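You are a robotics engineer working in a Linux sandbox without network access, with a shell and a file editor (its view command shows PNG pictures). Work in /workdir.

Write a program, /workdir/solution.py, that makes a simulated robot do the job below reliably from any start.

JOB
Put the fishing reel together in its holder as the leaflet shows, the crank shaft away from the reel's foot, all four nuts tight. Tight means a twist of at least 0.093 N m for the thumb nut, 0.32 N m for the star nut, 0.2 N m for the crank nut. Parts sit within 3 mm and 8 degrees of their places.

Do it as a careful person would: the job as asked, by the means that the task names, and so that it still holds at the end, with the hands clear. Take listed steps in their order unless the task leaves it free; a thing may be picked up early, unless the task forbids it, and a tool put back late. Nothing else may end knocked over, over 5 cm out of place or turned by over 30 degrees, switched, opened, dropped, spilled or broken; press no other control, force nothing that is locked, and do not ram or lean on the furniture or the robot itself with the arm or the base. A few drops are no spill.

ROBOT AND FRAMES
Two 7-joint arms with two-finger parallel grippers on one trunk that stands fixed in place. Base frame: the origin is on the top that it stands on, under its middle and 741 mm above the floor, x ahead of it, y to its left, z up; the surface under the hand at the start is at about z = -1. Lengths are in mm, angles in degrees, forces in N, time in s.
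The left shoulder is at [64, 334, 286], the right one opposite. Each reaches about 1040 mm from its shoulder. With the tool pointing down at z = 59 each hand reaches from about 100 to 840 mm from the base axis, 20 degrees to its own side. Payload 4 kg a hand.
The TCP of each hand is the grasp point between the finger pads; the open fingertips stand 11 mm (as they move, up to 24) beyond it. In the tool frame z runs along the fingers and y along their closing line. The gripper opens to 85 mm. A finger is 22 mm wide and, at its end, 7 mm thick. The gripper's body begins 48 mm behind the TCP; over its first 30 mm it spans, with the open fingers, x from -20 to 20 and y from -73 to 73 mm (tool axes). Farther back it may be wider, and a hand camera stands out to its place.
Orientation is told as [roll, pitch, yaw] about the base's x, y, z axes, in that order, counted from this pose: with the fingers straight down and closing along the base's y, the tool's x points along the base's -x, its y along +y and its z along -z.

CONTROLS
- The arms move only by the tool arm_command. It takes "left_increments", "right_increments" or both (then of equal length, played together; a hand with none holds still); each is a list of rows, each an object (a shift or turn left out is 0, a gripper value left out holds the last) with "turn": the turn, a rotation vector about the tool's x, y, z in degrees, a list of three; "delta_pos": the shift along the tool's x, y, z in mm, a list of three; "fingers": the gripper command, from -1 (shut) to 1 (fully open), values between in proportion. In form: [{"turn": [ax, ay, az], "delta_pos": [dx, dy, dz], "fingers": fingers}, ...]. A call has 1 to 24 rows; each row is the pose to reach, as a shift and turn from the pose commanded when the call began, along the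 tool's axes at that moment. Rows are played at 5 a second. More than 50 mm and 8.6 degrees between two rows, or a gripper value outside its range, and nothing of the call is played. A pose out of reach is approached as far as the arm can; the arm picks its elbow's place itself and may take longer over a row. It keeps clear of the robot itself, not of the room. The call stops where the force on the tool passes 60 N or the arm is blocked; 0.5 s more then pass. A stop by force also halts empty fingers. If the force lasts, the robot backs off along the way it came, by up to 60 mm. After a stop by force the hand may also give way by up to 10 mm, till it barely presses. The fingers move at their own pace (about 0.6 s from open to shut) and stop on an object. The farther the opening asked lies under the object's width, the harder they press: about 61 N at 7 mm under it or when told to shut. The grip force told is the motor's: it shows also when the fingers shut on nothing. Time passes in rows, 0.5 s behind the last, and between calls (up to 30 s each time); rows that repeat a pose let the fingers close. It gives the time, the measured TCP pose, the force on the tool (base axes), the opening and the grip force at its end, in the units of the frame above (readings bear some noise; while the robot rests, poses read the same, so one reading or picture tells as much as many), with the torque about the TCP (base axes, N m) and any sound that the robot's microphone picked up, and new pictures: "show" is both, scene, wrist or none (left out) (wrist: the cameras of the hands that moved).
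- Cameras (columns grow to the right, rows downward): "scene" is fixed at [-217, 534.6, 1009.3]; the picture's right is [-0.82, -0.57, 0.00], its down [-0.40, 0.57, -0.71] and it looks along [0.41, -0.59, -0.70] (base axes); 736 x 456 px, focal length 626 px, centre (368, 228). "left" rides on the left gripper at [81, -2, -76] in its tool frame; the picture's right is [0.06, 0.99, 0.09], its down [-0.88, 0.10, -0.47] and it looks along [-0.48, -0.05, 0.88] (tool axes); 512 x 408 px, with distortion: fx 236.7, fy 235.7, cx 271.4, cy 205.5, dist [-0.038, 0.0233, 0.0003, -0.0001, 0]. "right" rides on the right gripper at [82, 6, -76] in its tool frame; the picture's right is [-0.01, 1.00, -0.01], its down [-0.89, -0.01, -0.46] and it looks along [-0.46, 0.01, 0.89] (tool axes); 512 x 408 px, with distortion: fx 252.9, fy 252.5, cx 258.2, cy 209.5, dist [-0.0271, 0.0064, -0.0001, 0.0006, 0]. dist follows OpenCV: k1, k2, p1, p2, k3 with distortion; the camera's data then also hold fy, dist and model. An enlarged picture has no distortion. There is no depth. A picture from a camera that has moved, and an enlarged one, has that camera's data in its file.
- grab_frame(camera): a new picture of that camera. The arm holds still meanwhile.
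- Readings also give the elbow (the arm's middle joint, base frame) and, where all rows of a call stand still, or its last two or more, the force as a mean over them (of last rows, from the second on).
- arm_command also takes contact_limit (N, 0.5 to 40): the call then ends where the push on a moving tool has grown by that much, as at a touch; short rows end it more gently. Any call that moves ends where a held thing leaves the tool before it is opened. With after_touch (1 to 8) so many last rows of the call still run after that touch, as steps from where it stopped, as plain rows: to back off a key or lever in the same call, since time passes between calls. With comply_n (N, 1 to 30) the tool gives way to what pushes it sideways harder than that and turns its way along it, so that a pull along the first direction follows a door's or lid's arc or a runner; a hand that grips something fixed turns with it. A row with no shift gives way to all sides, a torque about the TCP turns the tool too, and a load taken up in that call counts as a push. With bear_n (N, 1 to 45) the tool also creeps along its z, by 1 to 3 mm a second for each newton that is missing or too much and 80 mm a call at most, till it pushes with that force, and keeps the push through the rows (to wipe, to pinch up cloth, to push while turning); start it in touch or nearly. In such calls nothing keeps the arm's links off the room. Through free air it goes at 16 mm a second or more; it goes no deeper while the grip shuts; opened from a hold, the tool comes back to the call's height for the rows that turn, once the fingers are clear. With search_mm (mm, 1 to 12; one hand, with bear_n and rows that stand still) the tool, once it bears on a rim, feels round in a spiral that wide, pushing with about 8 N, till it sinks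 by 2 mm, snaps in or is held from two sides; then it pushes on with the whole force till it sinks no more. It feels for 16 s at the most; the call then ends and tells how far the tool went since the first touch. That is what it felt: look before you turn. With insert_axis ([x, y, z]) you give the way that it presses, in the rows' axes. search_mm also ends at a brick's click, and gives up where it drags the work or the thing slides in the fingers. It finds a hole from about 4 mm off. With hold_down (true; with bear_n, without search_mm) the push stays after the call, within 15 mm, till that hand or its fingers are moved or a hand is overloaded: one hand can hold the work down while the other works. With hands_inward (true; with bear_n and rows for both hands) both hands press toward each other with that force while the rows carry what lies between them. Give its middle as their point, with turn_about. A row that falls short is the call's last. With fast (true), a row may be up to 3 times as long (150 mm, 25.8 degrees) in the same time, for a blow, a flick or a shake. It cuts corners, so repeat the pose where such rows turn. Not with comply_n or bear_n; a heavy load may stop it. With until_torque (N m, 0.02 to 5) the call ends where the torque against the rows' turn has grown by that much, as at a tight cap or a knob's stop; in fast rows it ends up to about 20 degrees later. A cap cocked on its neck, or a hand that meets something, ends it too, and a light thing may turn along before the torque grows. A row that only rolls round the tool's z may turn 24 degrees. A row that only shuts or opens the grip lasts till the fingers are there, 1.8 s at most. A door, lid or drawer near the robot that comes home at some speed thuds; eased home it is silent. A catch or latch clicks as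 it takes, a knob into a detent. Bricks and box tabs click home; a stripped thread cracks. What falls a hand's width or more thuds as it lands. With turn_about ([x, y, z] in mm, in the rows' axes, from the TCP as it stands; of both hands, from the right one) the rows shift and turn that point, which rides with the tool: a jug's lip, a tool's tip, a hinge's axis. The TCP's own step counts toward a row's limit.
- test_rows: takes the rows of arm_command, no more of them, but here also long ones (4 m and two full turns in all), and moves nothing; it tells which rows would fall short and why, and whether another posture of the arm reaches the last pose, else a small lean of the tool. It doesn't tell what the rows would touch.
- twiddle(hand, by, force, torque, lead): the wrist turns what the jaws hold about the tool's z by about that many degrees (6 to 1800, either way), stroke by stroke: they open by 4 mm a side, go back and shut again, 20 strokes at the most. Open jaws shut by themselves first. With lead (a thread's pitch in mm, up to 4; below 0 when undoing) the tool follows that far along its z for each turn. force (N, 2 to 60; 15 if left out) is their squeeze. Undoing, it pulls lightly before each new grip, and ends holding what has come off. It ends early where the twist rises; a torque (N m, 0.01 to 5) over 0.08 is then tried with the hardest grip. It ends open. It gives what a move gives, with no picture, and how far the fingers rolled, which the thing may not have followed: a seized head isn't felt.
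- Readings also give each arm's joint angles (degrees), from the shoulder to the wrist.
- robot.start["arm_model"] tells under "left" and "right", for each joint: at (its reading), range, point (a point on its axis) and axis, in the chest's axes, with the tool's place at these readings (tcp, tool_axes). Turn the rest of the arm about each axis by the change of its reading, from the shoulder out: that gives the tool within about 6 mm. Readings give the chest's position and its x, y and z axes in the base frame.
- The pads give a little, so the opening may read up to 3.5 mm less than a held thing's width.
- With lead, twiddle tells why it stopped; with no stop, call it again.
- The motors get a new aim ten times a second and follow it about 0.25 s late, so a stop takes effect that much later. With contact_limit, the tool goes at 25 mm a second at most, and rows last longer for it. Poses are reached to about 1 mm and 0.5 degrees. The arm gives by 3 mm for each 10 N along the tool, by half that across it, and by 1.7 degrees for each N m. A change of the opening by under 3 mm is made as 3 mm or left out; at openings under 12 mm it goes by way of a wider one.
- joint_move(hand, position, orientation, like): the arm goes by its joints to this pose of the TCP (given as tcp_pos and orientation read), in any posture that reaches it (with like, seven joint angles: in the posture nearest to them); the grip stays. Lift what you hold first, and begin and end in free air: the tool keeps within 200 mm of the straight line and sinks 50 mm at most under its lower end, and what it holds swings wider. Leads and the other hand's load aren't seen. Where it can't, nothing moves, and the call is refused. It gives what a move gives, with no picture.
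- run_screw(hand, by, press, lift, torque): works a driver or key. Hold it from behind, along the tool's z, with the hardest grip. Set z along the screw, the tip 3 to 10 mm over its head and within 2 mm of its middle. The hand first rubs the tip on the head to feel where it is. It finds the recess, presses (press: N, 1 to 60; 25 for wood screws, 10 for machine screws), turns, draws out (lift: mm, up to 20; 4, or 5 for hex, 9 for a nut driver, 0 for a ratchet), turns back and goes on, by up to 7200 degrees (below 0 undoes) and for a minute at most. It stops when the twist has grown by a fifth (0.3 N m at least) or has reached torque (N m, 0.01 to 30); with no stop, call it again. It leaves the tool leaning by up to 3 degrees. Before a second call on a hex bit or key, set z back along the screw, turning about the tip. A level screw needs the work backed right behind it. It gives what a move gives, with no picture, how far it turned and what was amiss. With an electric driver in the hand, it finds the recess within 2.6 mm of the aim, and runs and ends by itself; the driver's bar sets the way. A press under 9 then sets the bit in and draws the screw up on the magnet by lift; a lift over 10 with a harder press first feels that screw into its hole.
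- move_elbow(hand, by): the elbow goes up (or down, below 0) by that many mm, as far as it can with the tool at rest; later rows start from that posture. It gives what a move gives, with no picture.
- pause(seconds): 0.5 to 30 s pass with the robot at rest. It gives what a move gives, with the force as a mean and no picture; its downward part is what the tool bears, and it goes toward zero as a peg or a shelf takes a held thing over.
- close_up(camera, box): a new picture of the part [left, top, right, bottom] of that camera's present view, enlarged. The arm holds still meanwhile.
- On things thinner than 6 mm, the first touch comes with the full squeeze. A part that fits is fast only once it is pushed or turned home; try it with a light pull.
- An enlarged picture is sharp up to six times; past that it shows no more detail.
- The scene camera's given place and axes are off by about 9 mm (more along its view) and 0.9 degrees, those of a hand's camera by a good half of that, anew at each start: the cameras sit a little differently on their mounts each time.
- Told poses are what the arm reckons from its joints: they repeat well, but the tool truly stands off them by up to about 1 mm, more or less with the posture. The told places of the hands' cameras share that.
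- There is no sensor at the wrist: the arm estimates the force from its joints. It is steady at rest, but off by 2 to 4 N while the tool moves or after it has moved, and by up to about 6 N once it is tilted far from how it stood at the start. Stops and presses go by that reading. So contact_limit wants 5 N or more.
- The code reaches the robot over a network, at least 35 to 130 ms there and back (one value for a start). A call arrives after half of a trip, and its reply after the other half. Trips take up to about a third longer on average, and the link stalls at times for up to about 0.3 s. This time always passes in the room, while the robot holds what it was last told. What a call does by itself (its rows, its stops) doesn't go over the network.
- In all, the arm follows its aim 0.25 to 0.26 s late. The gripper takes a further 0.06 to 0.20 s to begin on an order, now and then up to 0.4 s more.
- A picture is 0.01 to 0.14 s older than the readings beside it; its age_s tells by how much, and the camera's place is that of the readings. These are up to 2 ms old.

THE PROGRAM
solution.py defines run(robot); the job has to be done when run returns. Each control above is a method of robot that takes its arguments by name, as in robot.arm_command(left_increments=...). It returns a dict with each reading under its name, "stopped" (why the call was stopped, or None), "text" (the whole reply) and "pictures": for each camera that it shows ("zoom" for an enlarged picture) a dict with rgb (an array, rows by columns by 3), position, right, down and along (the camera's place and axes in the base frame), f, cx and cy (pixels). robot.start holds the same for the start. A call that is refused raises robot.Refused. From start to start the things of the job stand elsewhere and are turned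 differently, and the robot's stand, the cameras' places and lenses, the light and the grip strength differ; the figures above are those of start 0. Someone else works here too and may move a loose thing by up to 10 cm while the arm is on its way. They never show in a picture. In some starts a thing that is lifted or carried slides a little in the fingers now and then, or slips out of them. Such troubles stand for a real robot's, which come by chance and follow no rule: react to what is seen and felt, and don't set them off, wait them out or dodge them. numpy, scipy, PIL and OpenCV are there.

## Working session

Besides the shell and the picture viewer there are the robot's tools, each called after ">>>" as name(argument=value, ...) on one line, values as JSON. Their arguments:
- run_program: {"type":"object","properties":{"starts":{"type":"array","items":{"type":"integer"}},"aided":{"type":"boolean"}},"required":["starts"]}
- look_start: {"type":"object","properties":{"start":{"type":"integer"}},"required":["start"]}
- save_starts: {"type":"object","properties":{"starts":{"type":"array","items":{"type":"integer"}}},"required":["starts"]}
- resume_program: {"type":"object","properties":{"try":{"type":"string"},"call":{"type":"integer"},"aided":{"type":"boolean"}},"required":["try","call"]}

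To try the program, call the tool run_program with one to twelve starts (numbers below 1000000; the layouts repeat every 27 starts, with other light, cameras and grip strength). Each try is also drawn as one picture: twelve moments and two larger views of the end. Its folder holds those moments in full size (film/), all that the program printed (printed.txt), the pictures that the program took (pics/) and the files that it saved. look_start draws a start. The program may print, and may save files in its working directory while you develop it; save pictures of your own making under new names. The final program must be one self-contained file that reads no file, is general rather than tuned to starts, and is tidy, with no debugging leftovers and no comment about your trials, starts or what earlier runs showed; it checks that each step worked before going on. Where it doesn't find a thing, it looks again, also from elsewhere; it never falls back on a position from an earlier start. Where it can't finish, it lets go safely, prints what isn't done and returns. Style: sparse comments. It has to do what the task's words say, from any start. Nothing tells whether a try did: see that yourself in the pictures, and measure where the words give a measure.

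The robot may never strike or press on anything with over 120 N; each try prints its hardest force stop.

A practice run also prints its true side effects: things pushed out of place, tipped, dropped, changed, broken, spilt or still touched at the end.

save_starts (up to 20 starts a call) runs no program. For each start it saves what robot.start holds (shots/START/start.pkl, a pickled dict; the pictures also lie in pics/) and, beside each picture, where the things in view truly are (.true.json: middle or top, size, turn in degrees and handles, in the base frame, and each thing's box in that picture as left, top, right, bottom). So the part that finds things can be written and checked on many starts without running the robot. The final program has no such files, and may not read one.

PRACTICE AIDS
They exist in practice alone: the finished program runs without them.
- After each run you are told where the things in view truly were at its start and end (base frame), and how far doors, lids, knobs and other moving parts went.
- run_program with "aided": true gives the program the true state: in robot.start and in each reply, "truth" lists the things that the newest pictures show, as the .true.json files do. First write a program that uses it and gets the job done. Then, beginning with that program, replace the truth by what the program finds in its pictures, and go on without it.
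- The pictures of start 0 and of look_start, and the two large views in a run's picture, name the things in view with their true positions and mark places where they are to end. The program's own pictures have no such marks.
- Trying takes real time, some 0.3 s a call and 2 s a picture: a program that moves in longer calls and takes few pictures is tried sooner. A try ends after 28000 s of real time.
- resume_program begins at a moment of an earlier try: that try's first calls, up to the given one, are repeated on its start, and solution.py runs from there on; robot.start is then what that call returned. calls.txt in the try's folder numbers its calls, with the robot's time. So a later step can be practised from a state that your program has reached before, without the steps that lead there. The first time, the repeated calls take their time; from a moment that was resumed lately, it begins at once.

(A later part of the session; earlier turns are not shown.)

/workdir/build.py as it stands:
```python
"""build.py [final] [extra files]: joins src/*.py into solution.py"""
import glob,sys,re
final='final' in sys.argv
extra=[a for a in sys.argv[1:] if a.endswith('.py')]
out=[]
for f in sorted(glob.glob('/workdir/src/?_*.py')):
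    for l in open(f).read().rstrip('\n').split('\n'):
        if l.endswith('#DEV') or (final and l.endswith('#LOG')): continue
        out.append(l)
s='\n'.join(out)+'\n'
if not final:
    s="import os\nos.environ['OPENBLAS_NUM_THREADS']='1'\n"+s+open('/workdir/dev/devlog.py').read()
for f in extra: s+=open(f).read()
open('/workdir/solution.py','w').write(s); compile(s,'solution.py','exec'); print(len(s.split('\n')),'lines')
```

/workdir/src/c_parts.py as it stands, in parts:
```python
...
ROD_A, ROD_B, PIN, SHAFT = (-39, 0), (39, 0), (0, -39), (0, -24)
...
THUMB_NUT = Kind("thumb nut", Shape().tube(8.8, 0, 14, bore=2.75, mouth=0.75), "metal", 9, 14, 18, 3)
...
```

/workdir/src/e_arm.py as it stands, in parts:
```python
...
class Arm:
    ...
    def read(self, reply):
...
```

```bash
cd /workdir && cat src/a_geometry.py src/b_shape.py src/c_parts.py
```

```text
"""Puts the fishing reel together in its holder, in the order of the leaflet.

Parts are found and measured by fitting their edges to the hand cameras' pictures.
Lengths are in mm, angles in degrees; poses are 4 x 4 matrices in the base frame.
"""
from functools import cached_property

import cv2
import numpy as np
from numpy.linalg import inv, norm
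from scipy.spatial.transform import Rotation


# ---------------------------------------------------------------- geometry

def pose(shift=(0, 0, 0), turn=(0, 0, 0)):
    T = np.eye(4)
    T[:3, :3] = cv2.Rodrigues(np.radians(np.array(turn, float)))[0]
    T[:3, 3] = shift
    return T


def rz(angle):
    return pose(turn=(0, 0, angle))


def ry(angle):
    return pose(turn=(0, angle, 0))


def rx(angle):
    return pose(turn=(angle, 0, 0))


def up(height):
    return pose((0, 0, height))


def apply(T, points):
    return np.asarray(points) @ T[:3, :3].T + T[:3, 3]


def turn_of(T):
    return Rotation.from_matrix(T[:3, :3]).as_rotvec(degrees=True)


def wrap(angle, period=360):
    return (angle + period / 2) % period - period / 2


def bearing(v):
    return np.degrees(np.arctan2(v[1], v[0]))


def heading(angle):
    return np.array([np.cos(np.radians(angle)), np.sin(np.radians(angle)), 0 * angle]).T


def unit(v):
    return v / np.maximum(norm(v, axis=-1, keepdims=True), 1e-9)


def swing(a, b):
    """The shortest turn that takes direction a to direction b."""
    axis = np.cross(a, b)
    return unit(axis) * np.degrees(np.arctan2(norm(axis), np.dot(a, b)))


Z = np.array([0., 0., 1.])
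DOWN = ry(180)


def tool(place, yaw, tilt=0):
    """A tool pose whose camera faces along yaw; a positive tilt raises the camera."""
    return pose(place) @ rz(yaw) @ ry(tilt) @ DOWN
from a_geometry import *  #DEV


# ---------------------------------------------------------------- shapes

class Shape:
    """A rigid thing as edges that a picture shows and solids that hide them."""
    SKIN = 0.06

    def __init__(self):
        self.rings, self.walls, self.lines, self.tubes, self.prisms = [], [], [], [], []

    def ring(self, r, z, at=(0, 0)):
        self.rings.append((*at, z, r))
        return self

    def wall(self, r0, z0, r1, z1, at=(0, 0)):
        self.walls.append((*at, r0, z0, r1, z1))
        return self

    def solid(self, r, z0, z1, at=(0, 0), bore=0):
        self.tubes.append((*at, bore, r, z0, z1))
        return self

    def outline(self, corners, z):
        self.lines += [((*a, z), (*b, z)) for a, b in zip(corners, np.roll(corners, -1, 0))]
        return self

    def tube(self, r, z0, z1, bore=0, chamfer=0, mouth=0, at=(0, 0)):
        for z, inward in ((z0, 1), (z1, -1)):
            self.ring(r - chamfer, z, at)
            if chamfer:
                self.ring(r, z + inward * chamfer, at)
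            if bore:
                self.ring(bore + mouth, z, at)
            if mouth:
                self.ring(bore, z + inward * mouth, at)
        self.tubes.append((*at, bore + mouth, r - chamfer, z0, z1))
        if chamfer or mouth:
            self.tubes.append((*at, bore, r, z0 + max(chamfer, mouth), z1 - max(chamfer, mouth)))
        return self.wall(r, z0 + chamfer, r, z1 - chamfer, at)

    def prism(self, corners, z0, z1, edges=True):
        """Corners run counterclockwise round a convex outline."""
        corners = np.array(corners, float)
        side = unit((np.roll(corners, -1, 0) - corners) @ [[0, -1], [1, 0]])
        normals = np.vstack([np.c_[side, np.zeros(len(side))], Z, -Z])
        self.prisms.append((normals, np.r_[(side * corners).sum(1), z1, -z0]))
        if edges:
            self.outline(corners, z0).outline(corners, z1)
            self.lines += [((*c, z0), (*c, z1)) for c in corners]
        return self

    def box(self, x0, x1, y0, y1, z0, z1, edges=True):
        return self.prism([(x0, y0), (x1, y0), (x1, y1), (x0, y1)], z0, z1, edges)

    def hides(self, eye, points, margin=-SKIN):
        ray = eye - points
        hidden = np.zeros(len(points), bool)
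        if self.tubes:
            x, y, inner, outer, z0, z1 = np.array(self.tubes).T[:, :, None]
            rise = np.where(abs(ray[:, 2]) < 1e-6, 1e-6, ray[:, 2])
            a, b = (z0 - margin - points[:, 2]) / rise, (z1 + margin - points[:, 2]) / rise
            first, last = np.minimum(a, b).clip(0, 1), np.maximum(a, b).clip(0, 1)
            dx, dy = points[:, 0] - x, points[:, 1] - y
            nearest = -(dx * ray[:, 0] + dy * ray[:, 1]) / (ray[:, 0] ** 2 + ray[:, 1] ** 2 + 1e-9)
            r0, r1, r2 = (np.hypot(dx + t * ray[:, 0], dy + t * ray[:, 1])
                          for t in (nearest.clip(first, last), first, last))
            in_wall = (inner == 0) | (np.maximum(r1, r2) > inner - margin)
            hidden = ((last > first) & (r0 < outer + margin) & in_wall).any(0)
        for normals, offsets in self.prisms:
            rate = ray @ normals.T + 1e-9
            t = (offsets + margin - points @ normals.T) / rate
            hidden |= np.where(rate < 0, t, 0).max(1).clip(0) < np.where(rate > 0, t, 1).min(1).clip(None, 1)
        return hidden

    def edges(self, eye, spacing):
        """Points on the edges that are seen from eye, and the edges' directions there."""
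        points, tangents, lines = [np.zeros((0, 3))], [np.zeros((0, 3))], list(self.lines)
        for x, y, z, r in self.rings:
            count = max(8, int(2 * np.pi * r / spacing))
            out = heading(np.arange(count) * 360 / count + 37 * r)
            points.append([x, y, z] + r * out)
            tangents.append(out[:, [1, 0, 2]] * [-1, 1, 0])
        for x, y, r0, z0, r1, z1 in self.walls:
            toward = eye[:2] - [x, y]
            cosine = (r0 + (r1 - r0) * (eye[2] - z0) / (z1 - z0)) / (norm(toward) + 1e-9)
            for sign in (1, -1) if abs(cosine) < 1 else ():
                out = heading(bearing(toward) + sign * np.degrees(np.arccos(cosine)))
                lines.append(([x, y, z0] + r0 * out, [x, y, z1] + r1 * out))
        if lines:
            a, b = np.array(lines, float).transpose(1, 0, 2)
            seen_length = norm(np.cross(b - a, unit(eye - a)), axis=1)
            counts = np.ceil(seen_length / spacing - 0.15).astype(int)
            which = np.repeat(np.arange(len(a)), counts)
            share = (np.arange(len(which)) - (np.cumsum(counts) - counts)[which] + 0.5) / counts[which]
            points.append(a[which] + share[:, None] * (b - a)[which])
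            tangents.append(unit(b - a)[which])
        points, tangents = np.vstack(points), np.vstack(tangents)
        seen = ~self.hides(eye, points)
        return points[seen], tangents[seen]
from b_shape import *  #DEV


# ---------------------------------------------------------------- the reel
# The frame's axes: x along its two rods, y toward its foot, z up from the holder's top.

ROD_A, ROD_B, PIN, SHAFT = (-39, 0), (39, 0), (0, -39), (0, -24)
BOARD = 16


def frame_shape():
    s = Shape().tube(47, 0, 20, bore=31, chamfer=1.2).ring(31, 10).solid(32, 0, 10)
    s.tube(8, 9, 18, bore=3.2, chamfer=1, mouth=1).tube(2.35, 19, 34, chamfer=0.8, at=PIN)
    for at in (ROD_A, ROD_B):
        s.wall(2.32, 20, 2.32, 82, at).wall(2.5, 83, 2.5, 95, at).ring(2.5, 95.3, at).solid(2.3, 20, 96, at)
    return s.box(-5.8, 5.8, 44, 55, 5, 46).box(-32, 32, 53.1, 57, 33, 46.3)


def spool_shape():
    s = Shape().tube(2.97, 0, 70, chamfer=1).tube(6, 50.2, 51.8).wall(25, 13, 25, 47).solid(25, 12, 48)
    return s.tube(28, 9.8, 12.4, chamfer=0.7).tube(28, 47.4, 50.1, chamfer=0.7)


def plate_shape():
    s = Shape().tube(47, 0, 5).ring(3, 5, ROD_A).ring(3, 5, ROD_B).ring(3.7, 5)
    s.ring(3.55, 5, SHAFT).wall(3.55, 5, 3.55, 29, SHAFT).wall(4, 34, 4, 62, SHAFT)
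    return s.ring(4, 62.6, SHAFT).ring(3, 63.7, SHAFT).solid(3.55, 4, 63, SHAFT).solid(4, 33, 62.6, SHAFT)


def gear_shape(teeth, root, tip, flank, height, bore):
    tooth = [(root, -flank, 0), (tip, -0.52, 0), (tip, 0.52, 0), (root, flank, 0)]
    corners = np.vstack([apply(rz(360 * k / teeth), tooth) for k in range(teeth)])[:, :2]
    s = Shape().outline(corners, height).outline(corners, 0).ring(bore, height).ring(bore, 0)
    return s.solid(tip - 0.5, 0, height, bore=bore)


def cover_shape():
    s = Shape().ring(46.8, 17.8).ring(47, 0).wall(47, 0, 47, 17).solid(46.8, 0, 17.8).tube(10, 17, 27, chamfer=1)
    return s.ring(3.1, 18, ROD_A).ring(3.1, 18, ROD_B).ring(8.3, 18, SHAFT)


def star_shape():
    s = Shape().tube(9, 0, 12, bore=4.3, chamfer=0.5, mouth=0.85)
    arm = [(7, -4.55, 0), (22, -2.9, 0), (23.7, -0.5, 0), (23.7, 0.5, 0), (22, 2.9, 0), (7, 4.55, 0)]
    face = [(7, -4, 0), (21.7, -2.3, 0), (23.1, 0, 0), (21.7, 2.3, 0), (7, 4, 0)]
    for k in range(6):
        s.prism(apply(rz(60 * k), arm)[:, :2], 3.8, 10.1).outline(apply(rz(60 * k), face)[:, :2], 10.7)
    return s


def crank_shape():
    s = Shape().tube(9, 0, 8, bore=4.3, chamfer=0.65, mouth=0.85).box(-48, 48, -6, 6, 0, 4)
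    for at in ((-43, 0), (43, 0)):
        s.ring(5.9, 31, at).ring(8.4, 28.2, at).wall(8.4, 15, 8.4, 28, at).wall(5.7, 5, 8.2, 14, at)
        s.solid(8.35, 14, 28.2, at).solid(5.6, 4, 30.9, at)
    return s


def cap_shape():
    return Shape().ring(9.7, 13).ring(9.8, 0.6).wall(9.85, 1, 9.85, 12.5).solid(9.7, 0, 13).solid(6, 13, 17)


class Kind:
    """A sort of part. It is gripped across width, about the upright line through axle, with the
    fingertips at height floor. It looks the same after a turn by period (0: after any turn)."""

    def __init__(self, name, shape, colour, radius, height, width=0, floor=0, period=0, axle=(0, 0)):
        self.name, self.shape, self.colour, self.radius, self.height = name, shape, colour, radius, height
        self.width, self.floor, self.period, self.axle = width, floor, period, axle
        self.middle = np.array([0, 0, height / 2])
        self.extent = np.hypot(radius, height / 2)


FRAME = Kind("reel frame", frame_shape(), "blue", 52, 96, period=360)
PILLAR = Kind("pillar", Shape().tube(6, 0, 40, bore=2.95, chamfer=0.52, mouth=0.82), "metal", 6, 40, 12, 20)
SPOOL = Kind("spool", spool_shape(), "green", 28, 70, 6, 54)
PLATE = Kind("bridge plate", plate_shape(), "metal", 47, 64, 8, 36, 360, SHAFT)
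SMALL_GEAR = Kind("small gear", gear_shape(12, 5.75, 8.03, 1, 12, 3.3), "brass", 8, 12, 13, 2.5, 30)
LARGE_GEAR = Kind("large gear", gear_shape(29, 15.9, 18, 1.15, 9, 4.3), "brass", 18, 9, 33, 2, 360 / 29)
COLLAR = Kind("drag collar", Shape().tube(13, 0, 3, chamfer=0.55).tube(7.5, 2, 19, bore=4.5, chamfer=1),
              "black", 13, 19, 15, 6)
COVER = Kind("gear cover", cover_shape(), "blue", 47, 27, 20, 19.5, 360)
THUMB_NUT = Kind("thumb nut", Shape().tube(8.8, 0, 14, bore=2.75, mouth=0.75), "metal", 9, 14, 18, 3)
STAR_NUT = Kind("star nut", star_shape(), "brass", 24, 12, 42, 2.5, 60)
CRANK = Kind("crank", crank_shape(), "metal", 52, 31, 18, 1.8, 180)
CRANK_NUT = Kind("crank nut", cap_shape(), "black", 10, 17, 20, 3)
```

```bash
cd /workdir && cat src/d_vision.py src/e_arm.py dev/devlog.py dev/exp1.py
```

```text
from c_parts import *  #DEV


# ---------------------------------------------------------------- pictures

def camera_pose(picture):
    T = np.eye(4)
    T[:3] = np.c_[picture["right"], picture["down"], picture["along"], picture["position"]]
    T[:3, :3] = Rotation.from_matrix(T[:3, :3]).as_matrix()
    return T


def sample(image, uv):
    uv = np.asarray(uv, np.float32)
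    flat = uv.reshape(len(uv), -1, 2)
    out = [cv2.remap(image, flat[i:i + 30000], None, cv2.INTER_LINEAR, borderMode=cv2.BORDER_REPLICATE)
           for i in range(0, len(flat), 30000)]
    return np.concatenate(out).reshape(uv.shape[:-1] + image.shape[2:])


class View:
    """An enlarged picture; screens are the (shape, pose) pairs known to stand in it."""

    def __init__(self, picture, correction=np.eye(4)):
        self.rgb, self.f = picture["rgb"], picture["f"]
        self.centre = np.array([picture["cx"], picture["cy"]])
        self.told = camera_pose(picture)
        self.T = self.told @ correction
        self.screens, self.grains = [], {}

    @property
    def eye(self):
        return self.T[:3, 3]

    def pixels(self, local):
        return self.centre + self.f * local[..., :2] / np.maximum(local[..., 2:], 1)

    def project(self, points):
        return self.pixels(apply(inv(self.T), points))

    def inside(self, uv, border=3):
        return ((uv > border) & (uv < np.array(self.rgb.shape[1::-1]) - 1 - border)).all(-1)

    def shows(self, points):
        return self.inside(self.project(points)) & self.unscreened(points)

    def unscreened(self, points):
        seen = np.ones(len(points), bool)
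        for shape, T in self.screens:
            back = inv(T)
            seen[seen] = ~shape.hides(apply(back, self.eye), apply(back, points[seen]), 0.4)
        return seen

    def scale(self, point):
        """Millimetres to the pixel at that point."""
        return max(apply(inv(self.T), point)[2], 30) / self.f

    @cached_property
    def smooth(self):
        return cv2.GaussianBlur(self.rgb.astype(np.float32), (0, 0), 0.7)

    @cached_property
    def grain(self):
        steps = norm(self.smooth[::3, 2::3] - self.smooth[::3, :-2:3], axis=2) / 2
        return max(float(np.percentile(steps, 40)), 0.5)

    def directions(self, shrink):
        """The edges' directions as doubled angles, in the picture made smaller by that factor."""
        if shrink not in self.grains:
            small = cv2.resize(self.rgb.astype(np.float32), None, fx=1 / shrink, fy=1 / shrink,
                               interpolation=cv2.INTER_AREA)
            gx, gy = cv2.Sobel(small, -1, 1, 0) / 8, cv2.Sobel(small, -1, 0, 1) / 8
            xx, yy, xy = (gx * gx).sum(2), (gy * gy).sum(2), (gx * gy).sum(2)
            level = xx + yy + 0.3 * cv2.GaussianBlur(xx + yy, (0, 0), 1.5)
            level += max(8 * float(np.percentile(level, 30)), 12)
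            field = np.dstack([(xx - yy) / level, 2 * xy / level])
            field[[0, -1]] = field[:, [0, -1]] = 0
            self.grains[shrink] = field
        return self.grains[shrink]

    def crossings(self, uv, normal, reach):
        """Offsets and strengths of the picture's edges along each normal."""
        t = np.arange(-reach - 2, reach + 3)
        across = normal[:, ::-1] * [1, -1]
        line = uv[:, None] + t[:, None] * normal[:, None]
        a, b, c = (sample(self.smooth, line + k * across[:, None]) for k in (-1.3, 0, 1.3))
        profile = (a + b + c) / 3
        slope = norm(profile[:, 2:] - profile[:, :-2], axis=2) / 2
        skew = norm(c - a, axis=2)[:, 2:-2] / 2.6
        left, mid, right = slope[:, :-2], slope[:, 1:-1], slope[:, 2:]
        peak = (mid > left) & (mid >= right)
        strength = peak * mid ** 2 / (mid ** 2 + 6 * skew ** 2 + (3 * self.grain) ** 2)
        strength = np.maximum(strength - 0.15, 0) / 0.85
        offset = t[2:-2] + peak * 0.5 * (right - left) / np.maximum(2 * mid - left - right, 1e-6)
        best = np.argsort(-strength, axis=1)[:, :6]
        return np.take_along_axis(offset, best, 1), np.take_along_axis(strength, best, 1)


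def visible_edges(view, shape, T, spacing=5):
    """Edge points in the shape's frame, with their pixels and their normals in the picture."""
    points, tangents = shape.edges(apply(inv(T), view.eye), spacing * view.scale(T[:3, 3]))
    seen = view.shows(apply(T, points))
    points, tangents = points[seen], tangents[seen]
    uv = view.project(apply(T, points))
    along = unit(view.project(apply(T, points + 0.1 * tangents)) - uv)
    return points, uv, along[:, ::-1] * [1, -1]


def agreement(view, shape, T, shifts, step, most=150):
    """How well the picture's edges run like the shape's, for T moved by each of shifts (step apart)."""
    scale = view.scale(T[:3, 3])
    shrink = 2 ** (max(0, round(2 * np.log2(step / 1.6 / scale))) / 2)
    points, tangents = shape.edges(apply(inv(T), view.eye), 1.5 * step)
    seen = view.unscreened(apply(T, points))
    if seen.sum() < max(8, 0.2 * len(seen)):
        return np.zeros(len(shifts))
    chosen = np.nonzero(seen)[0][np.unique(np.linspace(0, seen.sum() - 1, most).astype(int))]
    local = inv(view.T) @ T
    points, tangents = apply(local, points[chosen]), tangents[chosen] @ local[:3, :3].T
    a, b = unit(view.pixels(points + 0.1 * tangents) - view.pixels(points)).T
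    wanted = np.c_[b * b - a * a, -2 * a * b].astype(np.float32).ravel() / len(a)
    lens = np.array([[view.f, 0, view.centre[0] + 0.5 - shrink / 2],
                     [0, view.f, view.centre[1] + 0.5 - shrink / 2], [0, 0, shrink]])
    own = (lens @ points.T).astype(np.float32)
    moved = (lens @ (shifts @ view.T[:3, :3]).T).astype(np.float32)
    out = []
    for i in range(0, len(shifts), 2000):
        u, v, w = moved[:, i:i + 2000, None] + own[:, None]
        found = cv2.remap(view.directions(shrink), u / w, v / w, cv2.INTER_LINEAR)
        out.append(found.reshape(len(w), -1) @ wanted)
    return np.concatenate(out)


def lattice(reach, step, a=(1, 0, 0), b=(0, 1, 0)):
    ticks = step * np.arange(-round(reach / step), round(reach / step) + 1)
    return (ticks[:, None, None] * np.array(a) + ticks[:, None] * np.array(b)).reshape(-1, 3)


def fit(pairs, placing, spread, reaches=(1.5, 0.6), start=None):
    """Finds the numbers x for which placing(x), a pose for each (view, shape) pair, best lays the
    shapes on the pictures' edges. Gives x, its uncertainty and the share of edges that are met."""
    spread = np.array(spread, float)
    x = np.zeros(len(spread)) if start is None else np.array(start, float)
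    prior = np.diag(spread ** -2.)
    for reach in reaches:
        poses = placing(x)
        nudged = [placing(x + 0.01 * e) for e in np.eye(len(x))]
        rows = []
        for i, (view, shape) in enumerate(pairs):
            points, uv, normal = visible_edges(view, shape, poses[i])
            if len(points):
                pixels = int(np.clip(reach / view.scale(poses[i][:3, 3]), 4, 60))
                rates = [((view.project(apply(T[i], points)) - uv) * normal).sum(1) / 0.01 for T in nudged]
                rows.append((np.array(rates).T, *view.crossings(uv, normal, pixels), np.full(len(uv), pixels)))
        if sum(len(r[0]) for r in rows) < 12:
            return x, spread, 0.
        J, offset, strength, pixels = (np.concatenate(c) for c in zip(*rows))
        step = np.zeros(len(x))
        for k in np.linspace(0, 1.2, 16).clip(0, 1):
            sigma = (pixels / 2.5) ** (1 - k)
            miss = offset - (J @ step)[:, None]
            pull = strength * np.exp(-0.5 * (miss / sigma[:, None]) ** 2)
            total = pull.sum(1)
            weight = 0.3 * total / (total + 0.2) / sigma ** 2
            H = J.T @ (J * weight[:, None]) + prior
            error = (pull * miss).sum(1) / (total + 1e-9)
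            step += 1.3 * np.linalg.solve(H, J.T @ (weight * error) - prior @ (x + step))
        x = x + step
    met = (strength * np.exp(-0.5 * (miss / 1.3) ** 2)).max(1)
    return x, np.sqrt(np.diag(inv(H))), float(met.mean())


def nudge(T, x):
    """T shifted and turned about its origin, along the base's axes."""
    return pose(T[:3, 3] + x[:3], x[3:6]) @ pose(-T[:3, 3]) @ T
from d_vision import *  #DEV


# ---------------------------------------------------------------- the arms

UPPER_ARM, FOREARM, HAND = 421, 314, 309


class Trouble(Exception):
    """A step did not work."""


def tip(width):
    """How far the fingertips stand beyond the TCP at this opening."""
    return np.sqrt(57.15 ** 2 - (width / 2 - 5.5) ** 2) - 32.9


def finger_shape(width):
    s, end, near = Shape(), tip(width), width / 2
    for side in (1, -1):
        for half, y0, y1, z0, z1 in ((11, 0, 6.6, -37.4, -2), (8, 6, 16, -45, -9), (20, 1, 21, -62, -39),
                                     (20, 1, 36, -100, -50), (20, -near, 36, -140, -50 - end)):
            s.box(-half, half, *sorted((side * (near + y0), side * (near + y1))), end + z0, end + z1, edges=False)
        inner, seam, outer = (side * (near + y) for y in (0, 1.5, 6.6))
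        s.lines += [((x, y, end - 36), (x, y, end - 6)) for x, y in ((11, seam), (11, outer), (-11, inner))]
        s.lines += 3 * [((11, seam, end - z), (11, outer, end - z)) for z in (37.4, 3.8)]
    return s


class Arm:
    def __init__(self, robot, name):
        self.robot, self.name = robot, name
        self.side = 1 if name == "left" else -1
        start = robot.start
        chest = np.array(start["chest position"])
        self.shoulder = chest + [*start["arm_model"][name]["point"][0][:2], 0]
        self.read(start)
        self.aim = self.T
        self.lens = start["pictures"][name]
        self.mount = inv(self.T) @ camera_pose(self.lens)
        self.correction = np.eye(4)

    def read(self, reply):
        turn = Rotation.from_euler("xyz", reply[self.name + "_orientation"], degrees=True)
        self.T = pose(reply[self.name + "_tcp_pos"], turn.as_rotvec(degrees=True)) @ DOWN
        self.force = np.array(reply[self.name + "_wrist_force"])
        self.torque = np.array(reply[self.name + "_torque"])
        self.joints = np.array(reply[self.name + "_joint angles"])
        self.width = reply[self.name + "_width"]
        self.reply = reply
        note_reply(self, reply)  #LOG
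        return reply

    def posture(self, T):
        """The joint angles for T with the elbow straight above the arm; None if out of reach."""
        wrist = T[:3, 3] - HAND * T[:3, 2] - self.shoulder
        span, azimuth = norm(wrist), bearing(wrist)
        if not 255 < span < UPPER_ARM + FOREARM - 4:
            return None
        bend = np.degrees(np.arccos((span ** 2 - UPPER_ARM ** 2 - FOREARM ** 2) / (2 * UPPER_ARM * FOREARM)))
        lean = np.degrees(np.arccos(wrist[2] / span) - np.arcsin(FOREARM * np.sin(np.radians(bend)) / span))
        rest = inv(rz(azimuth) @ ry(lean + bend)) @ T @ rz(180)
        a, b, c = bearing(rest[:, 2]), np.degrees(np.arccos(rest[2, 2])), bearing(rest[2] * [-1, 1, 1, 1])
        return np.array([-self.side * azimuth, lean, 0, bend, self.side * a, b, self.side * c])

    def reaches(self, T):
        q = self.posture(T)
        return q is not None and (abs(q) < [150, 110, 1, 143, 80, 114, 162]).all() and q[5] > 12

    def play(self, poses, width=None, **options):
        """Goes through the poses; False if the arm was stopped or fell short."""
        for i in range(0, len(poses), 24):
            rows = []
            for T in poses[i:i + 24]:
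                step = inv(self.aim) @ T
                rows.append({"delta_pos": step[:3, 3].tolist(), "turn": turn_of(step).tolist()})
                if width is not None:
                    rows[-1]["fingers"] = float(np.clip(width / 42.5 - 1, -1, 1))
            reply = self.read(self.robot.arm_command(**{self.name + "_increments": rows}, **options))
            if reply["stopped"] or "out of reach" in reply["text"]:
                self.aim = self.T
                return False
            self.aim = T
        return True

    def coordinates(self, T):
        """Place, lean and yaw; the yaw is counted so that the wrist never passes its end."""
        lean = swing(-Z, T[:3, 2])
        yaw = bearing((pose(turn=-lean) @ T @ DOWN)[:, 0])
        middle = bearing(T[:3, 3] - HAND * T[:3, 2] - self.shoulder) + 180
        return np.r_[T[:3, 3], lean, middle + wrap(yaw - middle)]

    def between(self, start, goal, step=45):
        a, b = self.coordinates(start), self.coordinates(goal)
        lean, roll = norm((b - a)[3:6]), abs(b[6] - a[6])
        count = int(max(norm((b - a)[:3]) / step, (np.hypot(lean, roll) + 0.4 * min(lean, roll)) / 8.3)) + 1
        return [pose(v[:3], v[3:6]) @ rz(v[6]) @ DOWN for v in np.linspace(a, b, count + 1)[1:]]

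    def go(self, *goals, width=None, step=45, rest=0, **options):
        poses = [self.aim]
        for goal in goals:
            poses += self.between(poses[-1], goal, step)
        return self.play(poses[1:] + rest * poses[-1:], width, **options)

    def grip(self, width):
        self.play([self.aim], width)

    def camera(self):
        return self.T @ self.mount @ self.correction

    def enlarge(self, u, v, half):
        rows, columns = self.lens["rgb"].shape[:2]
        half = int(np.clip(half, rows / 12, rows / 2))
        wide = int(half * columns / rows)
        u, v = int(np.clip(u, wide, columns - wide)), int(np.clip(v, half, rows - half))
        reply = self.robot.close_up(camera=self.name, box=[u - wide, v - half, u + wide, v + half])
        view = View(reply["pictures"]["zoom"], self.correction)
        view.tool = view.told @ inv(self.mount)
        view.screens.append((finger_shape(self.width), view.tool))
        return view

    def look(self, point, radius):
        x, y, z = apply(inv(self.camera()), point)
        gain = self.lens["f"] / max(z, 20)
        return self.enlarge(self.lens["cx"] + gain * x, self.lens["cy"] + gain * y, gain * radius)
import pickle, time, os
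np.set_printoptions(precision=2, suppress=True, linewidth=200)
_LOG = open('log.txt', 'w'); _STATE = {'t': 0, 'n': 0}
def log(*a): print('[%d %.0f]' % (_STATE['n'], _STATE['t']), *[round(float(v), 2) if isinstance(v, float) else v for v in a], file=_LOG, flush=True)
def six(T): return np.r_[T[:3, 3], turn_of(T)]
def note_reply(arm, reply):
    _STATE['t'] = reply['t']
    extra = [l for l in reply['text'].split('\n') if not l.startswith(('t:', 'left_', 'right_', 'chest', 'left joints', 'right joints'))]
    if extra or reply['stopped']: log('    >', reply['stopped'], '|', ' | '.join(extra)[:400])
class Counted:
    def __init__(s, r): s.r = r; s.start = r.start; s.Refused = r.Refused
    def __getattr__(s, k):
        def f(**a):
            r = getattr(s.r, k)(**a); _STATE['n'] += 1
            if 'truth' in r: _STATE['truth'] = r['truth']
            return r
        return f
def snap(tag, view, items):
    k = 1.5
    im = cv2.resize((255 * (view.rgb / 255.) ** .8).astype('u1'), None, fx=k, fy=k, interpolation=cv2.INTER_CUBIC)
    for (shape, T), col in zip(items, [(255, 0, 0), (0, 255, 0), (255, 0, 255), (0, 255, 255)] * 9):
        for u, v in visible_edges(view, shape, T, 7)[1]:
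            cv2.circle(im, (int(((u + .5) * k - .5) * 16), int(((v + .5) * k - .5) * 16)), 16, col, -1, cv2.LINE_AA, 4)
    os.makedirs('snaps', exist_ok=True)
    cv2.imwrite('snaps/%04d_%s.jpg' % (_STATE['n'], tag.replace(' ', '_')), im[::-1, ::-1, ::-1])
STEPS=[(PILLAR,ROD_A,20,96),(PILLAR,ROD_B,20,96),(PILLAR,PIN,20,34),(SPOOL,(0,0),7,18),(PLATE,(0,0),60,96),(SMALL_GEAR,(0,0),65,78),(LARGE_GEAR,SHAFT,65,124),(COLLAR,SHAFT,74,124),(COVER,(0,0),65,110),(THUMB_NUT,ROD_A,83,96)]
NAMES={'pillar':'spacer pillar','spool':'line spool','crank':'double crank'}
def locate(views,kind,T,reach):
    step=.8 if kind.radius<20 else 1.5
    sh=lattice(reach,step); best=(-1,None)
    for a in (np.arange(0,kind.period,kind.period/6) if 0<kind.period<40 else [0]):
        s=agreement(views[-1],kind.shape,T@rz(a),sh,step)
        if s.max()>best[0]: best=(s.max(),pose(sh[s.argmax()])@T@rz(a))
    T=best[1]
    x,sd,q=fit([(v,kind.shape) for v in views],lambda x:[nudge(T,x)]*len(views),[2,2,.7,.2,.2,5],(1.5,.7,.5))
    log('  locate',kind.name,float(best[0]),x,sd[:3],q); T=nudge(T,x); snap('loc'+kind.name,views[-1],[(kind.shape,T)])
    return T
def inhand(arm,kind,H,spread):
    v=arm.look(apply(arm.T@H,kind.middle),kind.extent+6); g=pose([*kind.axle,(kind.floor+kind.height)/2])
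    x,sd,q=fit([(v,kind.shape)],lambda x:[v.tool@nudge(H@g,x)@inv(g)],spread,(1.5,.7,.5))
    H=nudge(H@g,x)@inv(g); log('  inhand',x,sd,q,'w',arm.width,'grip at',(H@g)[:3,3]); snap('hand'+kind.name,v,[(kind.shape,v.tool@H)])
    return H
def calibrate(arm,F):
    az=bearing(F[:3,3]-arm.shoulder); V=[]; c=F[:3,3]
    arm.go(up(380-arm.T[2,3])@arm.T,tool(c+300*Z,az+50),width=85)
    for rel,d in ((50,(0,0,135)),(140,(0,0,135)),(230,(0,0,135)),(320,(0,0,135)),(320,(0,0,220)),(270,55*heading(az)+135*Z),(270,-55*heading(az)+135*Z)):
        arm.go(tool(c+d,az+rel),rest=2); V.append(arm.look(c+40*Z,70))
    arm.grip(18); arm.grip(18); fv=arm.look(apply(arm.T,[8,0,3]),22); fv.screens=[]; fs=finger_shape(arm.width)
    def placing(x): return [v.told@inv(pose(x[6:9],x[9:12]))@inv(v.told)@(nudge(F,x) if v is not fv else fv.tool) for v in V+[fv]]
    pairs=[(v,FRAME.shape) for v in V]
    x,sd,q=fit(pairs,placing,[3,3,.5,.15,.15,2,6,6,8,.6,.6,.6],(14,10,8,5,3,2,1)); log('cal',x,sd,q)
    x,sd,q=fit(pairs+3*[(fv,fs)],placing,[3,3,5,.15,.15,2,6,6,8,.6,.6,.6],(2,1,1),x); log('cal',x,sd,q)
    arm.correction=pose(x[6:9],x[9:12]); fv.T=fv.told@arm.correction; snap('fingers',fv,[(fs,fv.tool)])
    return nudge(F,x)
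def settle(arm,goal,n=4,tol=.25):
    for i in range(n):
        e=goal[:3,3]-arm.T[:3,3]; log('   settle',e,arm.force)
        if norm(e[:2])<tol and abs(e[2])<.6: break
        arm.aim=arm.T; arm.play([goal]*2)
def pick(arm,kind,T,F,yaw):
    def G(T): return tool(apply(T,[*kind.axle,kind.floor+tip(kind.width)]),yaw)
    hi=F[2,3]+190
    arm.go(up(hi-arm.aim[2,3])@arm.aim,up(hi-G(T)[2,3])@G(T),up(80)@G(T),width=max(40,kind.width+14),rest=2)
    V=[arm.look(apply(T,kind.middle),kind.extent+12)]; T=locate(V,kind,T,10)
    arm.aim=arm.T
    arm.go(up(kind.height-kind.floor+6)@G(T),width=kind.width+14,rest=2)
    V.append(arm.look(apply(T,kind.middle),kind.extent+4)); T=locate(V,kind,T,2)
    arm.aim=arm.T
    arm.go(G(T),step=5,rest=1,contact_limit=10); settle(arm,G(T))
    H=inv(arm.T)@T
    H=inhand(arm,kind,H,[.3,.3,.3,.2,.2,1])
    arm.grip(0); arm.grip(0)
    H=inhand(arm,kind,H,[.5,.7,.2,1,1,3])
    return H
def insert(arm,kind,H,F,at,seat,entry,yaw,mounted):
    def goal(z):
        P=F@pose([*at,z])
        if kind.period in(180,360): return P@inv(H)
        G=P@inv(H); return P@rz(yaw-bearing(-G[:,0]))@inv(H)
    hi=goal(145)
    arm.go(up(20)@arm.aim,step=10); arm.go(up(hi[2,3]-arm.aim[2,3])@arm.aim,hi,goal(entry+12),rest=2)
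    for z in (entry+6,entry+2):
        H=inhand(arm,kind,H,[.5,.3,.5,.5,1,1])
        v=arm.look(apply(F,[0,0,45]),70); v.screens+=[(kind.shape,v.tool@H)]+[(k.shape,F@P) for k,P in mounted]
        x,sd,q=fit([(v,FRAME.shape)],lambda x:[nudge(F,x)],[.7,.7,.3,.05,.05,.5],(2,1,.7)); F=nudge(F,x); log('  frame',x,sd,q); snap('frame',v,[(FRAME.shape,F)])
        arm.aim=arm.T; arm.go(goal(z),step=4,rest=2)
    settle(arm,goal(z))
    for z,step in ((entry-6,1),(seat+4,5),(seat-3,1)):
        ok=arm.go(goal(z),step=step,contact_limit=8)
        log('  down',z,ok,six(inv(F@pose([*at,0]))@arm.T@H),arm.force,arm.torque,arm.joints)
        if not ok: break
    H=inhand(arm,kind,H,[.5,.3,.5,.5,1,1])
    return F,H
def truthpose(t): return pose(t['centre'])@rz(t['yaw'])@up(-t['size'][2]/2)
def run(robot):
    robot=Counted(robot); TR=list(robot.start['truth'])
    L,R=Arm(robot,'left'),Arm(robot,'right')
    F=truthpose([t for t in TR if t['name']=='reel frame'][0])@pose([0,-5,0])
    L.go(up(380-L.T[2,3])@L.T,tool([300,560,380],225))
    arm=R; F=calibrate(arm,F); mounted=[]
    for kind,at,seat,entry in STEPS:
        t=min([t for t in TR if t['name']==NAMES.get(kind.name,kind.name)],key=lambda t:abs(norm(t['centre']-arm.shoulder)-500)); TR.remove(t)
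        T=truthpose(t); log('==',kind.name,t['centre'])
        yaw=bearing(F[:,1])+180; pyaw=bearing(T[:3,3]-arm.shoulder)+150
        if kind.period==360:
            yaw=min([yaw+d for d in range(-30,31,10)],key=lambda y:abs(wrap(y+t['yaw']-bearing(F[:,0])-pyaw-30))); pyaw=yaw+t['yaw']-bearing(F[:,0])
        H=pick(arm,kind,T,F,pyaw)
        F,H=insert(arm,kind,H,F,at,seat,entry,yaw,mounted)
        pickle.dump((F,H,arm.correction,arm.mount,mounted),open('state_%d.pkl'%_STATE['n'],'wb'))
        if kind is THUMB_NUT:
            for i in range(2):
                arm.read(robot.twiddle(hand=arm.name,by=1080,lead=.8,torque=.13)); log('twiddled',six(inv(F@pose([*at,0]))@arm.T@H),arm.width,arm.joints)
            arm.aim=arm.T
        P=arm.T@H
        arm.aim=arm.T; arm.go(up(1)@arm.aim); log('  relief',arm.force); arm.grip(kind.width+10); log('  opened',arm.force,six(inv(F@pose([*at,0]))@arm.T@H))
        arm.go(up(F[2,3]+165-arm.aim[2,3])@arm.aim,step=25,rest=2); log('  up err',arm.T[:3,3]-arm.aim[:3,3]); arm.aim=arm.T; arm.grip(60)
        v=arm.look(apply(P,kind.middle),kind.extent+6)
        x,sd,q=fit([(v,kind.shape)],lambda x:[nudge(P,x)],[.7,.7,2,.5,.5,3],(3,1,.7)); P=nudge(P,x); log('  placed',six(inv(F)@P),q,[(t['centre'],t['tilt']) for t in _STATE['truth'] if t['name']==NAMES.get(kind.name,kind.name)]); snap('placed',v,[(kind.shape,P)])
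        mounted.append((kind,inv(F)@P))
```

```bash
cd /workdir && sed -i 's/for v in V+\[fv\]\]/for v in V+3*[fv]]/' dev/exp1.py && python3 build.py dev/exp1.py && ls runs && cat runs/009*/log.txt
```

```text
680 lines
003_start0
004_start0
006_start0
007_start17
007_start9
008_start36
008_start44
009_start17
[21 35] cal [-0.74 -0.1  -0.03 -0.05  0.05 -0.06  0.61  2.3  -6.25  0.52  0.07  0.31] [0.03 0.03 0.5  0.04 0.04 0.06 0.13 0.22 0.47 0.03 0.03 0.03] 0.68
```

>>> run_program(starts=[17], aided=true)

```text
start 17: the program crashed; ended at 92 s after 72 calls; force stops 0; side effects: fr pillar is still touched; picture: runs/010_start17/film.png
truly, at the start (base frame, mm): spacer pillar middle [441.0, 245.0, 20.0], turned -157.0 degrees; spacer pillar middle [467.0, -83.0, 20.0], turned 126.0 degrees; spacer pillar middle [499.0, -73.0, 20.0], turned 92.0 degrees; line spool middle [157.0, -102.0, 35.0], turned 151.0 degrees; bridge plate middle [132.0, 186.0, 32.0], turned 173.0 degrees; small gear middle [459.0, -402.0, 6.0], turned 128.0 degrees; large gear middle [405.0, -249.0, 4.0], turned 113.0 degrees; drag collar middle [448.0, -325.0, 9.0], turned 11.0 degrees; gear cover middle [268.0, -346.0, 13.0], turned 142.0 degrees; double crank middle [236.0, -224.0, 15.0], turned -136.0 degrees; thumb nut middle [190.0, 64.0, 7.0], turned -11.0 degrees; thumb nut middle [164.0, -202.0, 7.0], turned -53.0 degrees; star nut middle [458.0, 4.0, 6.0], turned -76.0 degrees; crank nut middle [530.0, 186.0, 8.0], turned -155.0 degrees; spool block middle [468.0, 147.0, 13.0], turned -73.0 degrees; reel frame middle [357.0, -64.0, 64.0], turned -92.0 degrees
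truly, at the end (base frame, mm): spacer pillar middle [441.0, 245.0, 20.0], turned -157.0 degrees; spacer pillar middle [353.0, -25.0, 56.0], turned 123.0 degrees; spacer pillar middle [351.0, -103.0, 56.0], turned 89.0 degrees; line spool middle [157.0, -102.0, 35.0], turned 151.0 degrees; bridge plate middle [132.0, 186.0, 32.0], turned 173.0 degrees; small gear middle [459.0, -402.0, 6.0], turned 128.0 degrees; large gear middle [405.0, -249.0, 4.0], turned 113.0 degrees; drag collar middle [448.0, -325.0, 9.0], turned 11.0 degrees; gear cover middle [268.0, -346.0, 13.0], turned 142.0 degrees; double crank middle [236.0, -224.0, 15.0], turned -136.0 degrees; thumb nut middle [190.0, 64.0, 7.0], turned -11.0 degrees; thumb nut middle [164.0, -202.0, 7.0], turned -53.0 degrees; star nut middle [458.0, 4.0, 6.0], turned -76.0 degrees; crank nut middle [530.0, 186.0, 8.0], turned -155.0 degrees; reel frame middle [357.0, -65.0, 64.0], turned -92.0 degrees; spool block middle [468.0, 147.0, 13.0], turned -73.0 degrees
Traceback (most recent call last):
  File "solution.py", line 669, in run
    pickle.dump((F,H,arm.correction,arm.mount,mounted),open('state_%d.pkl'%_STATE['n'],'wb'))
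    ~~~~~~~~~~~^^^^^^^^^^^^^^^^^^^^^^^^^^^^^^^^^^^^^^^^^^^^^^^^^^^^^^^^^^^^^^^^^^^^^^^^^^^^^^
_pickle.PicklingError: Can't pickle <class '<run_path>.Kind'>: import of module '<run_path>' failed
```

```bash
cd /workdir && cat runs/010*/log.txt; ls runs/010*/snaps; sed -i 's/pickle.dump((F,H,arm.correction,arm.mount,mounted)/pickle.dump((F,H,arm.correction,arm.mount,[(k.name,P) for k,P in mounted])/' dev/exp1.py; cat tmp/sheet.py
```

```text
[21 35] cal [-0.74 -0.1  -0.03 -0.05  0.05 -0.06  0.61  2.3  -6.25  0.52  0.07  0.31] [0.03 0.03 0.5  0.04 0.04 0.06 0.13 0.22 0.47 0.03 0.03 0.03] 0.68
[21 35] cal [-0.76 -0.1  -0.31 -0.01  0.06  0.05  0.22  2.61 -5.97  0.62  0.16  0.22] [0.03 0.03 0.09 0.04 0.04 0.05 0.05 0.06 0.07 0.02 0.01 0.03] 0.7
[21 35] == pillar [467.0, -83.0, 20.0]
[23 40]   locate pillar 0.6 [ 0.46 -0.06  0.3  -0.13 -0.06 -0.  ] [0.22 0.07 0.5 ] 0.72
[25 42]   locate pillar 0.6 [ 0.27 -0.3   0.3  -0.03 -0.04  0.03] [0.12 0.04 0.19] 0.6
[26 44]    settle [-0.15  0.06 -0.35] [ 1.1 -2.4 -1. ]
[27 44]   inhand [ 0.05  0.21  0.12  0.09 -0.04  0.  ] [0.14 0.02 0.17 0.08 0.13 1.  ] 0.79 w 25.6 grip at [-0.13  0.14 14.72]
[30 46]   inhand [-0.04 -0.09  0.07 -0.09 -0.07 -0.  ] [0.13 0.03 0.16 0.11 0.16 3.  ] 0.75 w 11.9 grip at [-0.17  0.05 14.79]
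[33 50]   inhand [-0.14 -0.01  0.23 -0.04  0.25  0.  ] [0.2  0.03 0.25 0.11 0.16 1.  ] 0.79 w 11.9 grip at [-0.31  0.04 15.02]
[34 50]   frame [-0.23 -0.18  0.13 -0.04 -0.02 -0.1 ] [0.07 0.05 0.17 0.05 0.05 0.11] 0.66
[36 51]   inhand [-0.09 -0.01  0.12 -0.01  0.05  0.  ] [0.2  0.03 0.25 0.11 0.16 1.  ] 0.79 w 11.9 grip at [-0.4   0.03 15.13]
[37 51]   frame [ 0.16 -0.03 -0.08 -0.03 -0.02 -0.03] [0.07 0.05 0.16 0.05 0.05 0.11] 0.66
[38 53]    settle [-0.83  0.17  0.  ] [ 0.  -1.7 -1.9]
[39 54]    settle [ 0.17 -0.03  0.1 ] [-0.1 -1.7 -1.9]
[40 56]   down 90 True [  -0.02   -0.09   90.1    -0.22   -0.34 -145.19] [-0.9 -2.2 -2. ] [ 0.31 -0.19 -0.07] [ 90.7  44.   74.1 105.9 -46.3  68.   -2.5]
[41 59]   down 24 True [   0.4    -0.16   23.49   -0.03    0.3  -145.19] [-1.1 -1.4 -2.5] [ 0.14 -0.23  0.03] [ 87.7  49.5  67.8 110.6 -54.2  60.1   2.9]
[42 61]     > stopped in row 7 (right hand): the force on the tool changed by as much as was asked; the commanded pose now lies on the row's line, as far along as the tool got | stopped in row 7 (right hand): the force on the tool changed by as much as was asked; the commanded pose now lies on the row's line, as far along as the tool got
[42 61]   down 17 False [   0.29   -0.16   20.2    -0.03    0.3  -145.09] [-0.3 -1.3 -1.9] [ 0.24 -0.11  0.04] [ 87.4  49.7  67.3 110.7 -54.5  59.7   3.1]
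[43 61]   inhand [-0.09  0.    0.16 -0.04  0.05  0.  ] [0.21 0.03 0.28 0.11 0.17 1.  ] 0.64 w 11.9 grip at [-0.49  0.03 15.29]
[44 62]   relief [-0.4 -1.  -3.2]
[45 63]   opened [-0.3 -1.1 -3.3] [  -0.19   -0.15   21.03    0.04    0.34 -145.09]
[46 65]   up err [0.5  0.   0.17]
[48 66]   placed [ -38.48   -0.17   20.76    0.18    0.13 -145.11] 0.66 [([441.0, 245.0, 20.0], 0), ([353.0, -25.0, 56.0], 0), ([499.0, -73.0, 20.0], 0)]
[48 66] == pillar [499.0, -73.0, 20.0]
[50 68]   locate pillar 0.57 [-0.18  0.17  0.11 -0.09 -0.05  0.  ] [0.23 0.07 0.5 ] 0.69
[52 70]   locate pillar 0.65 [ 0.21  0.08  0.43 -0.05 -0.07  0.05] [0.12 0.04 0.18] 0.7
[53 72]    settle [ 0.64  0.36 -0.51] [ 0.  -0.4 -0.7]
[54 73]    settle [-0.56 -0.24  0.49] [ 1.4 -0.7 -1.3]
[55 74]    settle [-0.06  0.06  0.29] [ 0.9 -1.  -2. ]
[56 74]   inhand [ 0.07 -0.02  0.24  0.06 -0.01 -0.  ] [0.14 0.02 0.18 0.09 0.13 1.  ] 0.79 w 26.3 grip at [ 0.03 -0.09 14.21]
[59 76]   inhand [-0.08  0.12  0.08  0.03  0.06  0.  ] [0.14 0.03 0.17 0.12 0.18 3.  ] 0.7 w 11.9 grip at [-0.05  0.03 14.28]
[62 80]   inhand [-0.05  0.01  0.08 -0.07  0.1   0.  ] [0.2  0.03 0.25 0.11 0.16 1.  ] 0.81 w 11.9 grip at [-0.1   0.04 14.36]
[63 80]   frame [ 0.04 -0.36 -0.35 -0.01 -0.03  0.32] [0.06 0.06 0.17 0.05 0.05 0.12] 0.69
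[65 81]   inhand [-0.06  0.    0.06 -0.03  0.02  0.  ] [0.2  0.03 0.25 0.1  0.16 1.  ] 0.8 w 11.9 grip at [-0.16  0.04 14.42]
[66 81]   frame [-0.08  0.24 -0.11  0.   -0.02  0.02] [0.07 0.06 0.16 0.05 0.05 0.12] 0.69
[67 83]    settle [-0.19  0.13 -0.64] [-0.2 -2.5 -1.3]
[68 84]    settle [0.01 0.03 0.46] [-0.5 -1.9 -1.4]
[69 86]   down 90 True [   0.51   -0.07   89.34    0.58    0.07 -179.22] [-0.1 -1.1 -2.2] [ 0.19 -0.01  0.06] [ 88.2  38.5  76.3 115.8 -42.7  61.9   6.1]
[70 89]   down 24 True [   0.51   -0.3    23.54    0.58    0.07 -179.22] [-0.9 -1.4 -1.7] [ 0.2  -0.19  0.06] [ 82.4  44.4  67.7 120.3 -52.6  53.9  13.4]
[71 92]     > stopped in row 7 (right hand): the force on the tool changed by as much as was asked; the commanded pose now lies on the row's line, as far along as the tool got | stopped in row 7 (right hand): the force on the tool changed by as much as was asked; the commanded pose now lies on the row's line, as far along as the tool got
[71 92]   down 17 False [   0.19   -0.01   20.64    0.58    0.07 -179.12] [-0.2 -1.9 -1.9] [0.26 0.   0.03] [ 82.   44.6  67.1 120.3 -52.9  53.5  13.6]
[72 92]   inhand [-0.06 -0.01  0.12 -0.04  0.04  0.  ] [0.21 0.03 0.28 0.1  0.17 1.  ] 0.61 w 11.9 grip at [-0.22  0.04 14.55]
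0021_fingers.jpg
0023_locpillar.jpg
0025_locpillar.jpg
0027_handpillar.jpg
0030_handpillar.jpg
0033_handpillar.jpg
0034_frame.jpg
0036_handpillar.jpg
0037_frame.jpg
0043_handpillar.jpg
0048_placed.jpg
0050_locpillar.jpg
0052_locpillar.jpg
0056_handpillar.jpg
0059_handpillar.jpg
0062_handpillar.jpg
0063_frame.jpg
0065_handpillar.jpg
0066_frame.jpg
0072_handpillar.jpg
import numpy as np,cv2
def sheet(ims,fn,cols=4,size=(512,408)):
    ims=[cv2.resize(i,size,interpolation=cv2.INTER_AREA) if i.shape[1::-1]!=size else i for i in ims]
    while len(ims)%cols: ims.append(ims[0]*0)
    cv2.imwrite(fn,np.vstack([np.hstack(ims[i:i+cols]) for i in range(0,len(ims),cols)])[...,::-1])
```

```bash
cd /workdir && python3 - <<'E'
s=open('dev/exp1.py').read()
s=s.replace("(THUMB_NUT,ROD_A,83,96)]","(THUMB_NUT,ROD_A,83,96)]")
open('dev/exp1.py','w').write(s)
E
python3 build.py dev/exp1.py
```

```text
680 lines
```

>>> run_program(starts=[17], aided=true)

```text
start 17: the program ran to its end; ended at 482 s after 332 calls; force stops 0; side effects: none; picture: runs/011_start17/film.png
truly, at the start (base frame, mm): spacer pillar middle [441.0, 245.0, 20.0], turned -157.0 degrees; spacer pillar middle [467.0, -83.0, 20.0], turned 126.0 degrees; spacer pillar middle [499.0, -73.0, 20.0], turned 92.0 degrees; line spool middle [157.0, -102.0, 35.0], turned 151.0 degrees; bridge plate middle [132.0, 186.0, 32.0], turned 173.0 degrees; small gear middle [459.0, -402.0, 6.0], turned 128.0 degrees; large gear middle [405.0, -249.0, 4.0], turned 113.0 degrees; drag collar middle [448.0, -325.0, 9.0], turned 11.0 degrees; gear cover middle [268.0, -346.0, 13.0], turned 142.0 degrees; double crank middle [236.0, -224.0, 15.0], turned -136.0 degrees; thumb nut middle [190.0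, 64.0, 7.0], turned -11.0 degrees; thumb nut middle [164.0, -202.0, 7.0], turned -53.0 degrees; star nut middle [458.0, 4.0, 6.0], turned -76.0 degrees; crank nut middle [530.0, 186.0, 8.0], turned -155.0 degrees; spool block middle [468.0, 147.0, 13.0], turned -73.0 degrees; reel frame middle [357.0, -64.0, 64.0], turned -92.0 degrees
truly, at the end (base frame, mm): spacer pillar middle [314.0, -60.0, 56.0], turned 173.0 degrees; spacer pillar middle [355.0, -24.0, 56.0], turned 122.0 degrees; spacer pillar middle [350.0, -102.0, 56.0], turned 88.0 degrees; line spool middle [353.0, -63.0, 59.0], turned 110.0 degrees; bridge plate middle [352.0, -63.0, 108.0], turned -94.0 degrees; small gear middle [353.0, -63.0, 88.0], turned 164.0 degrees; large gear middle [329.0, -62.0, 86.0], turned 126.0 degrees; drag collar middle [328.0, -62.0, 100.0], turned 38.0 degrees; gear cover middle [268.0, -346.0, 13.0], turned 142.0 degrees; double crank middle [236.0, -224.0, 15.0], turned -136.0 degrees; thumb nut middle [355.0, -24.0, 108.0], turned 141.0 degrees; star nut middle [458.0, 4.0, 6.0], turned -76.0 degrees; crank nut middle [530.0, 186.0, 8.0], turned -155.0 degrees; reel frame middle [358.0, -63.0, 64.0], turned -93.0 degrees; spool block middle [468.0, 147.0, 13.0], turned -73.0 degrees; leaflet middle [689.0, -101.0, 132.0], turned -96.0 degrees
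```

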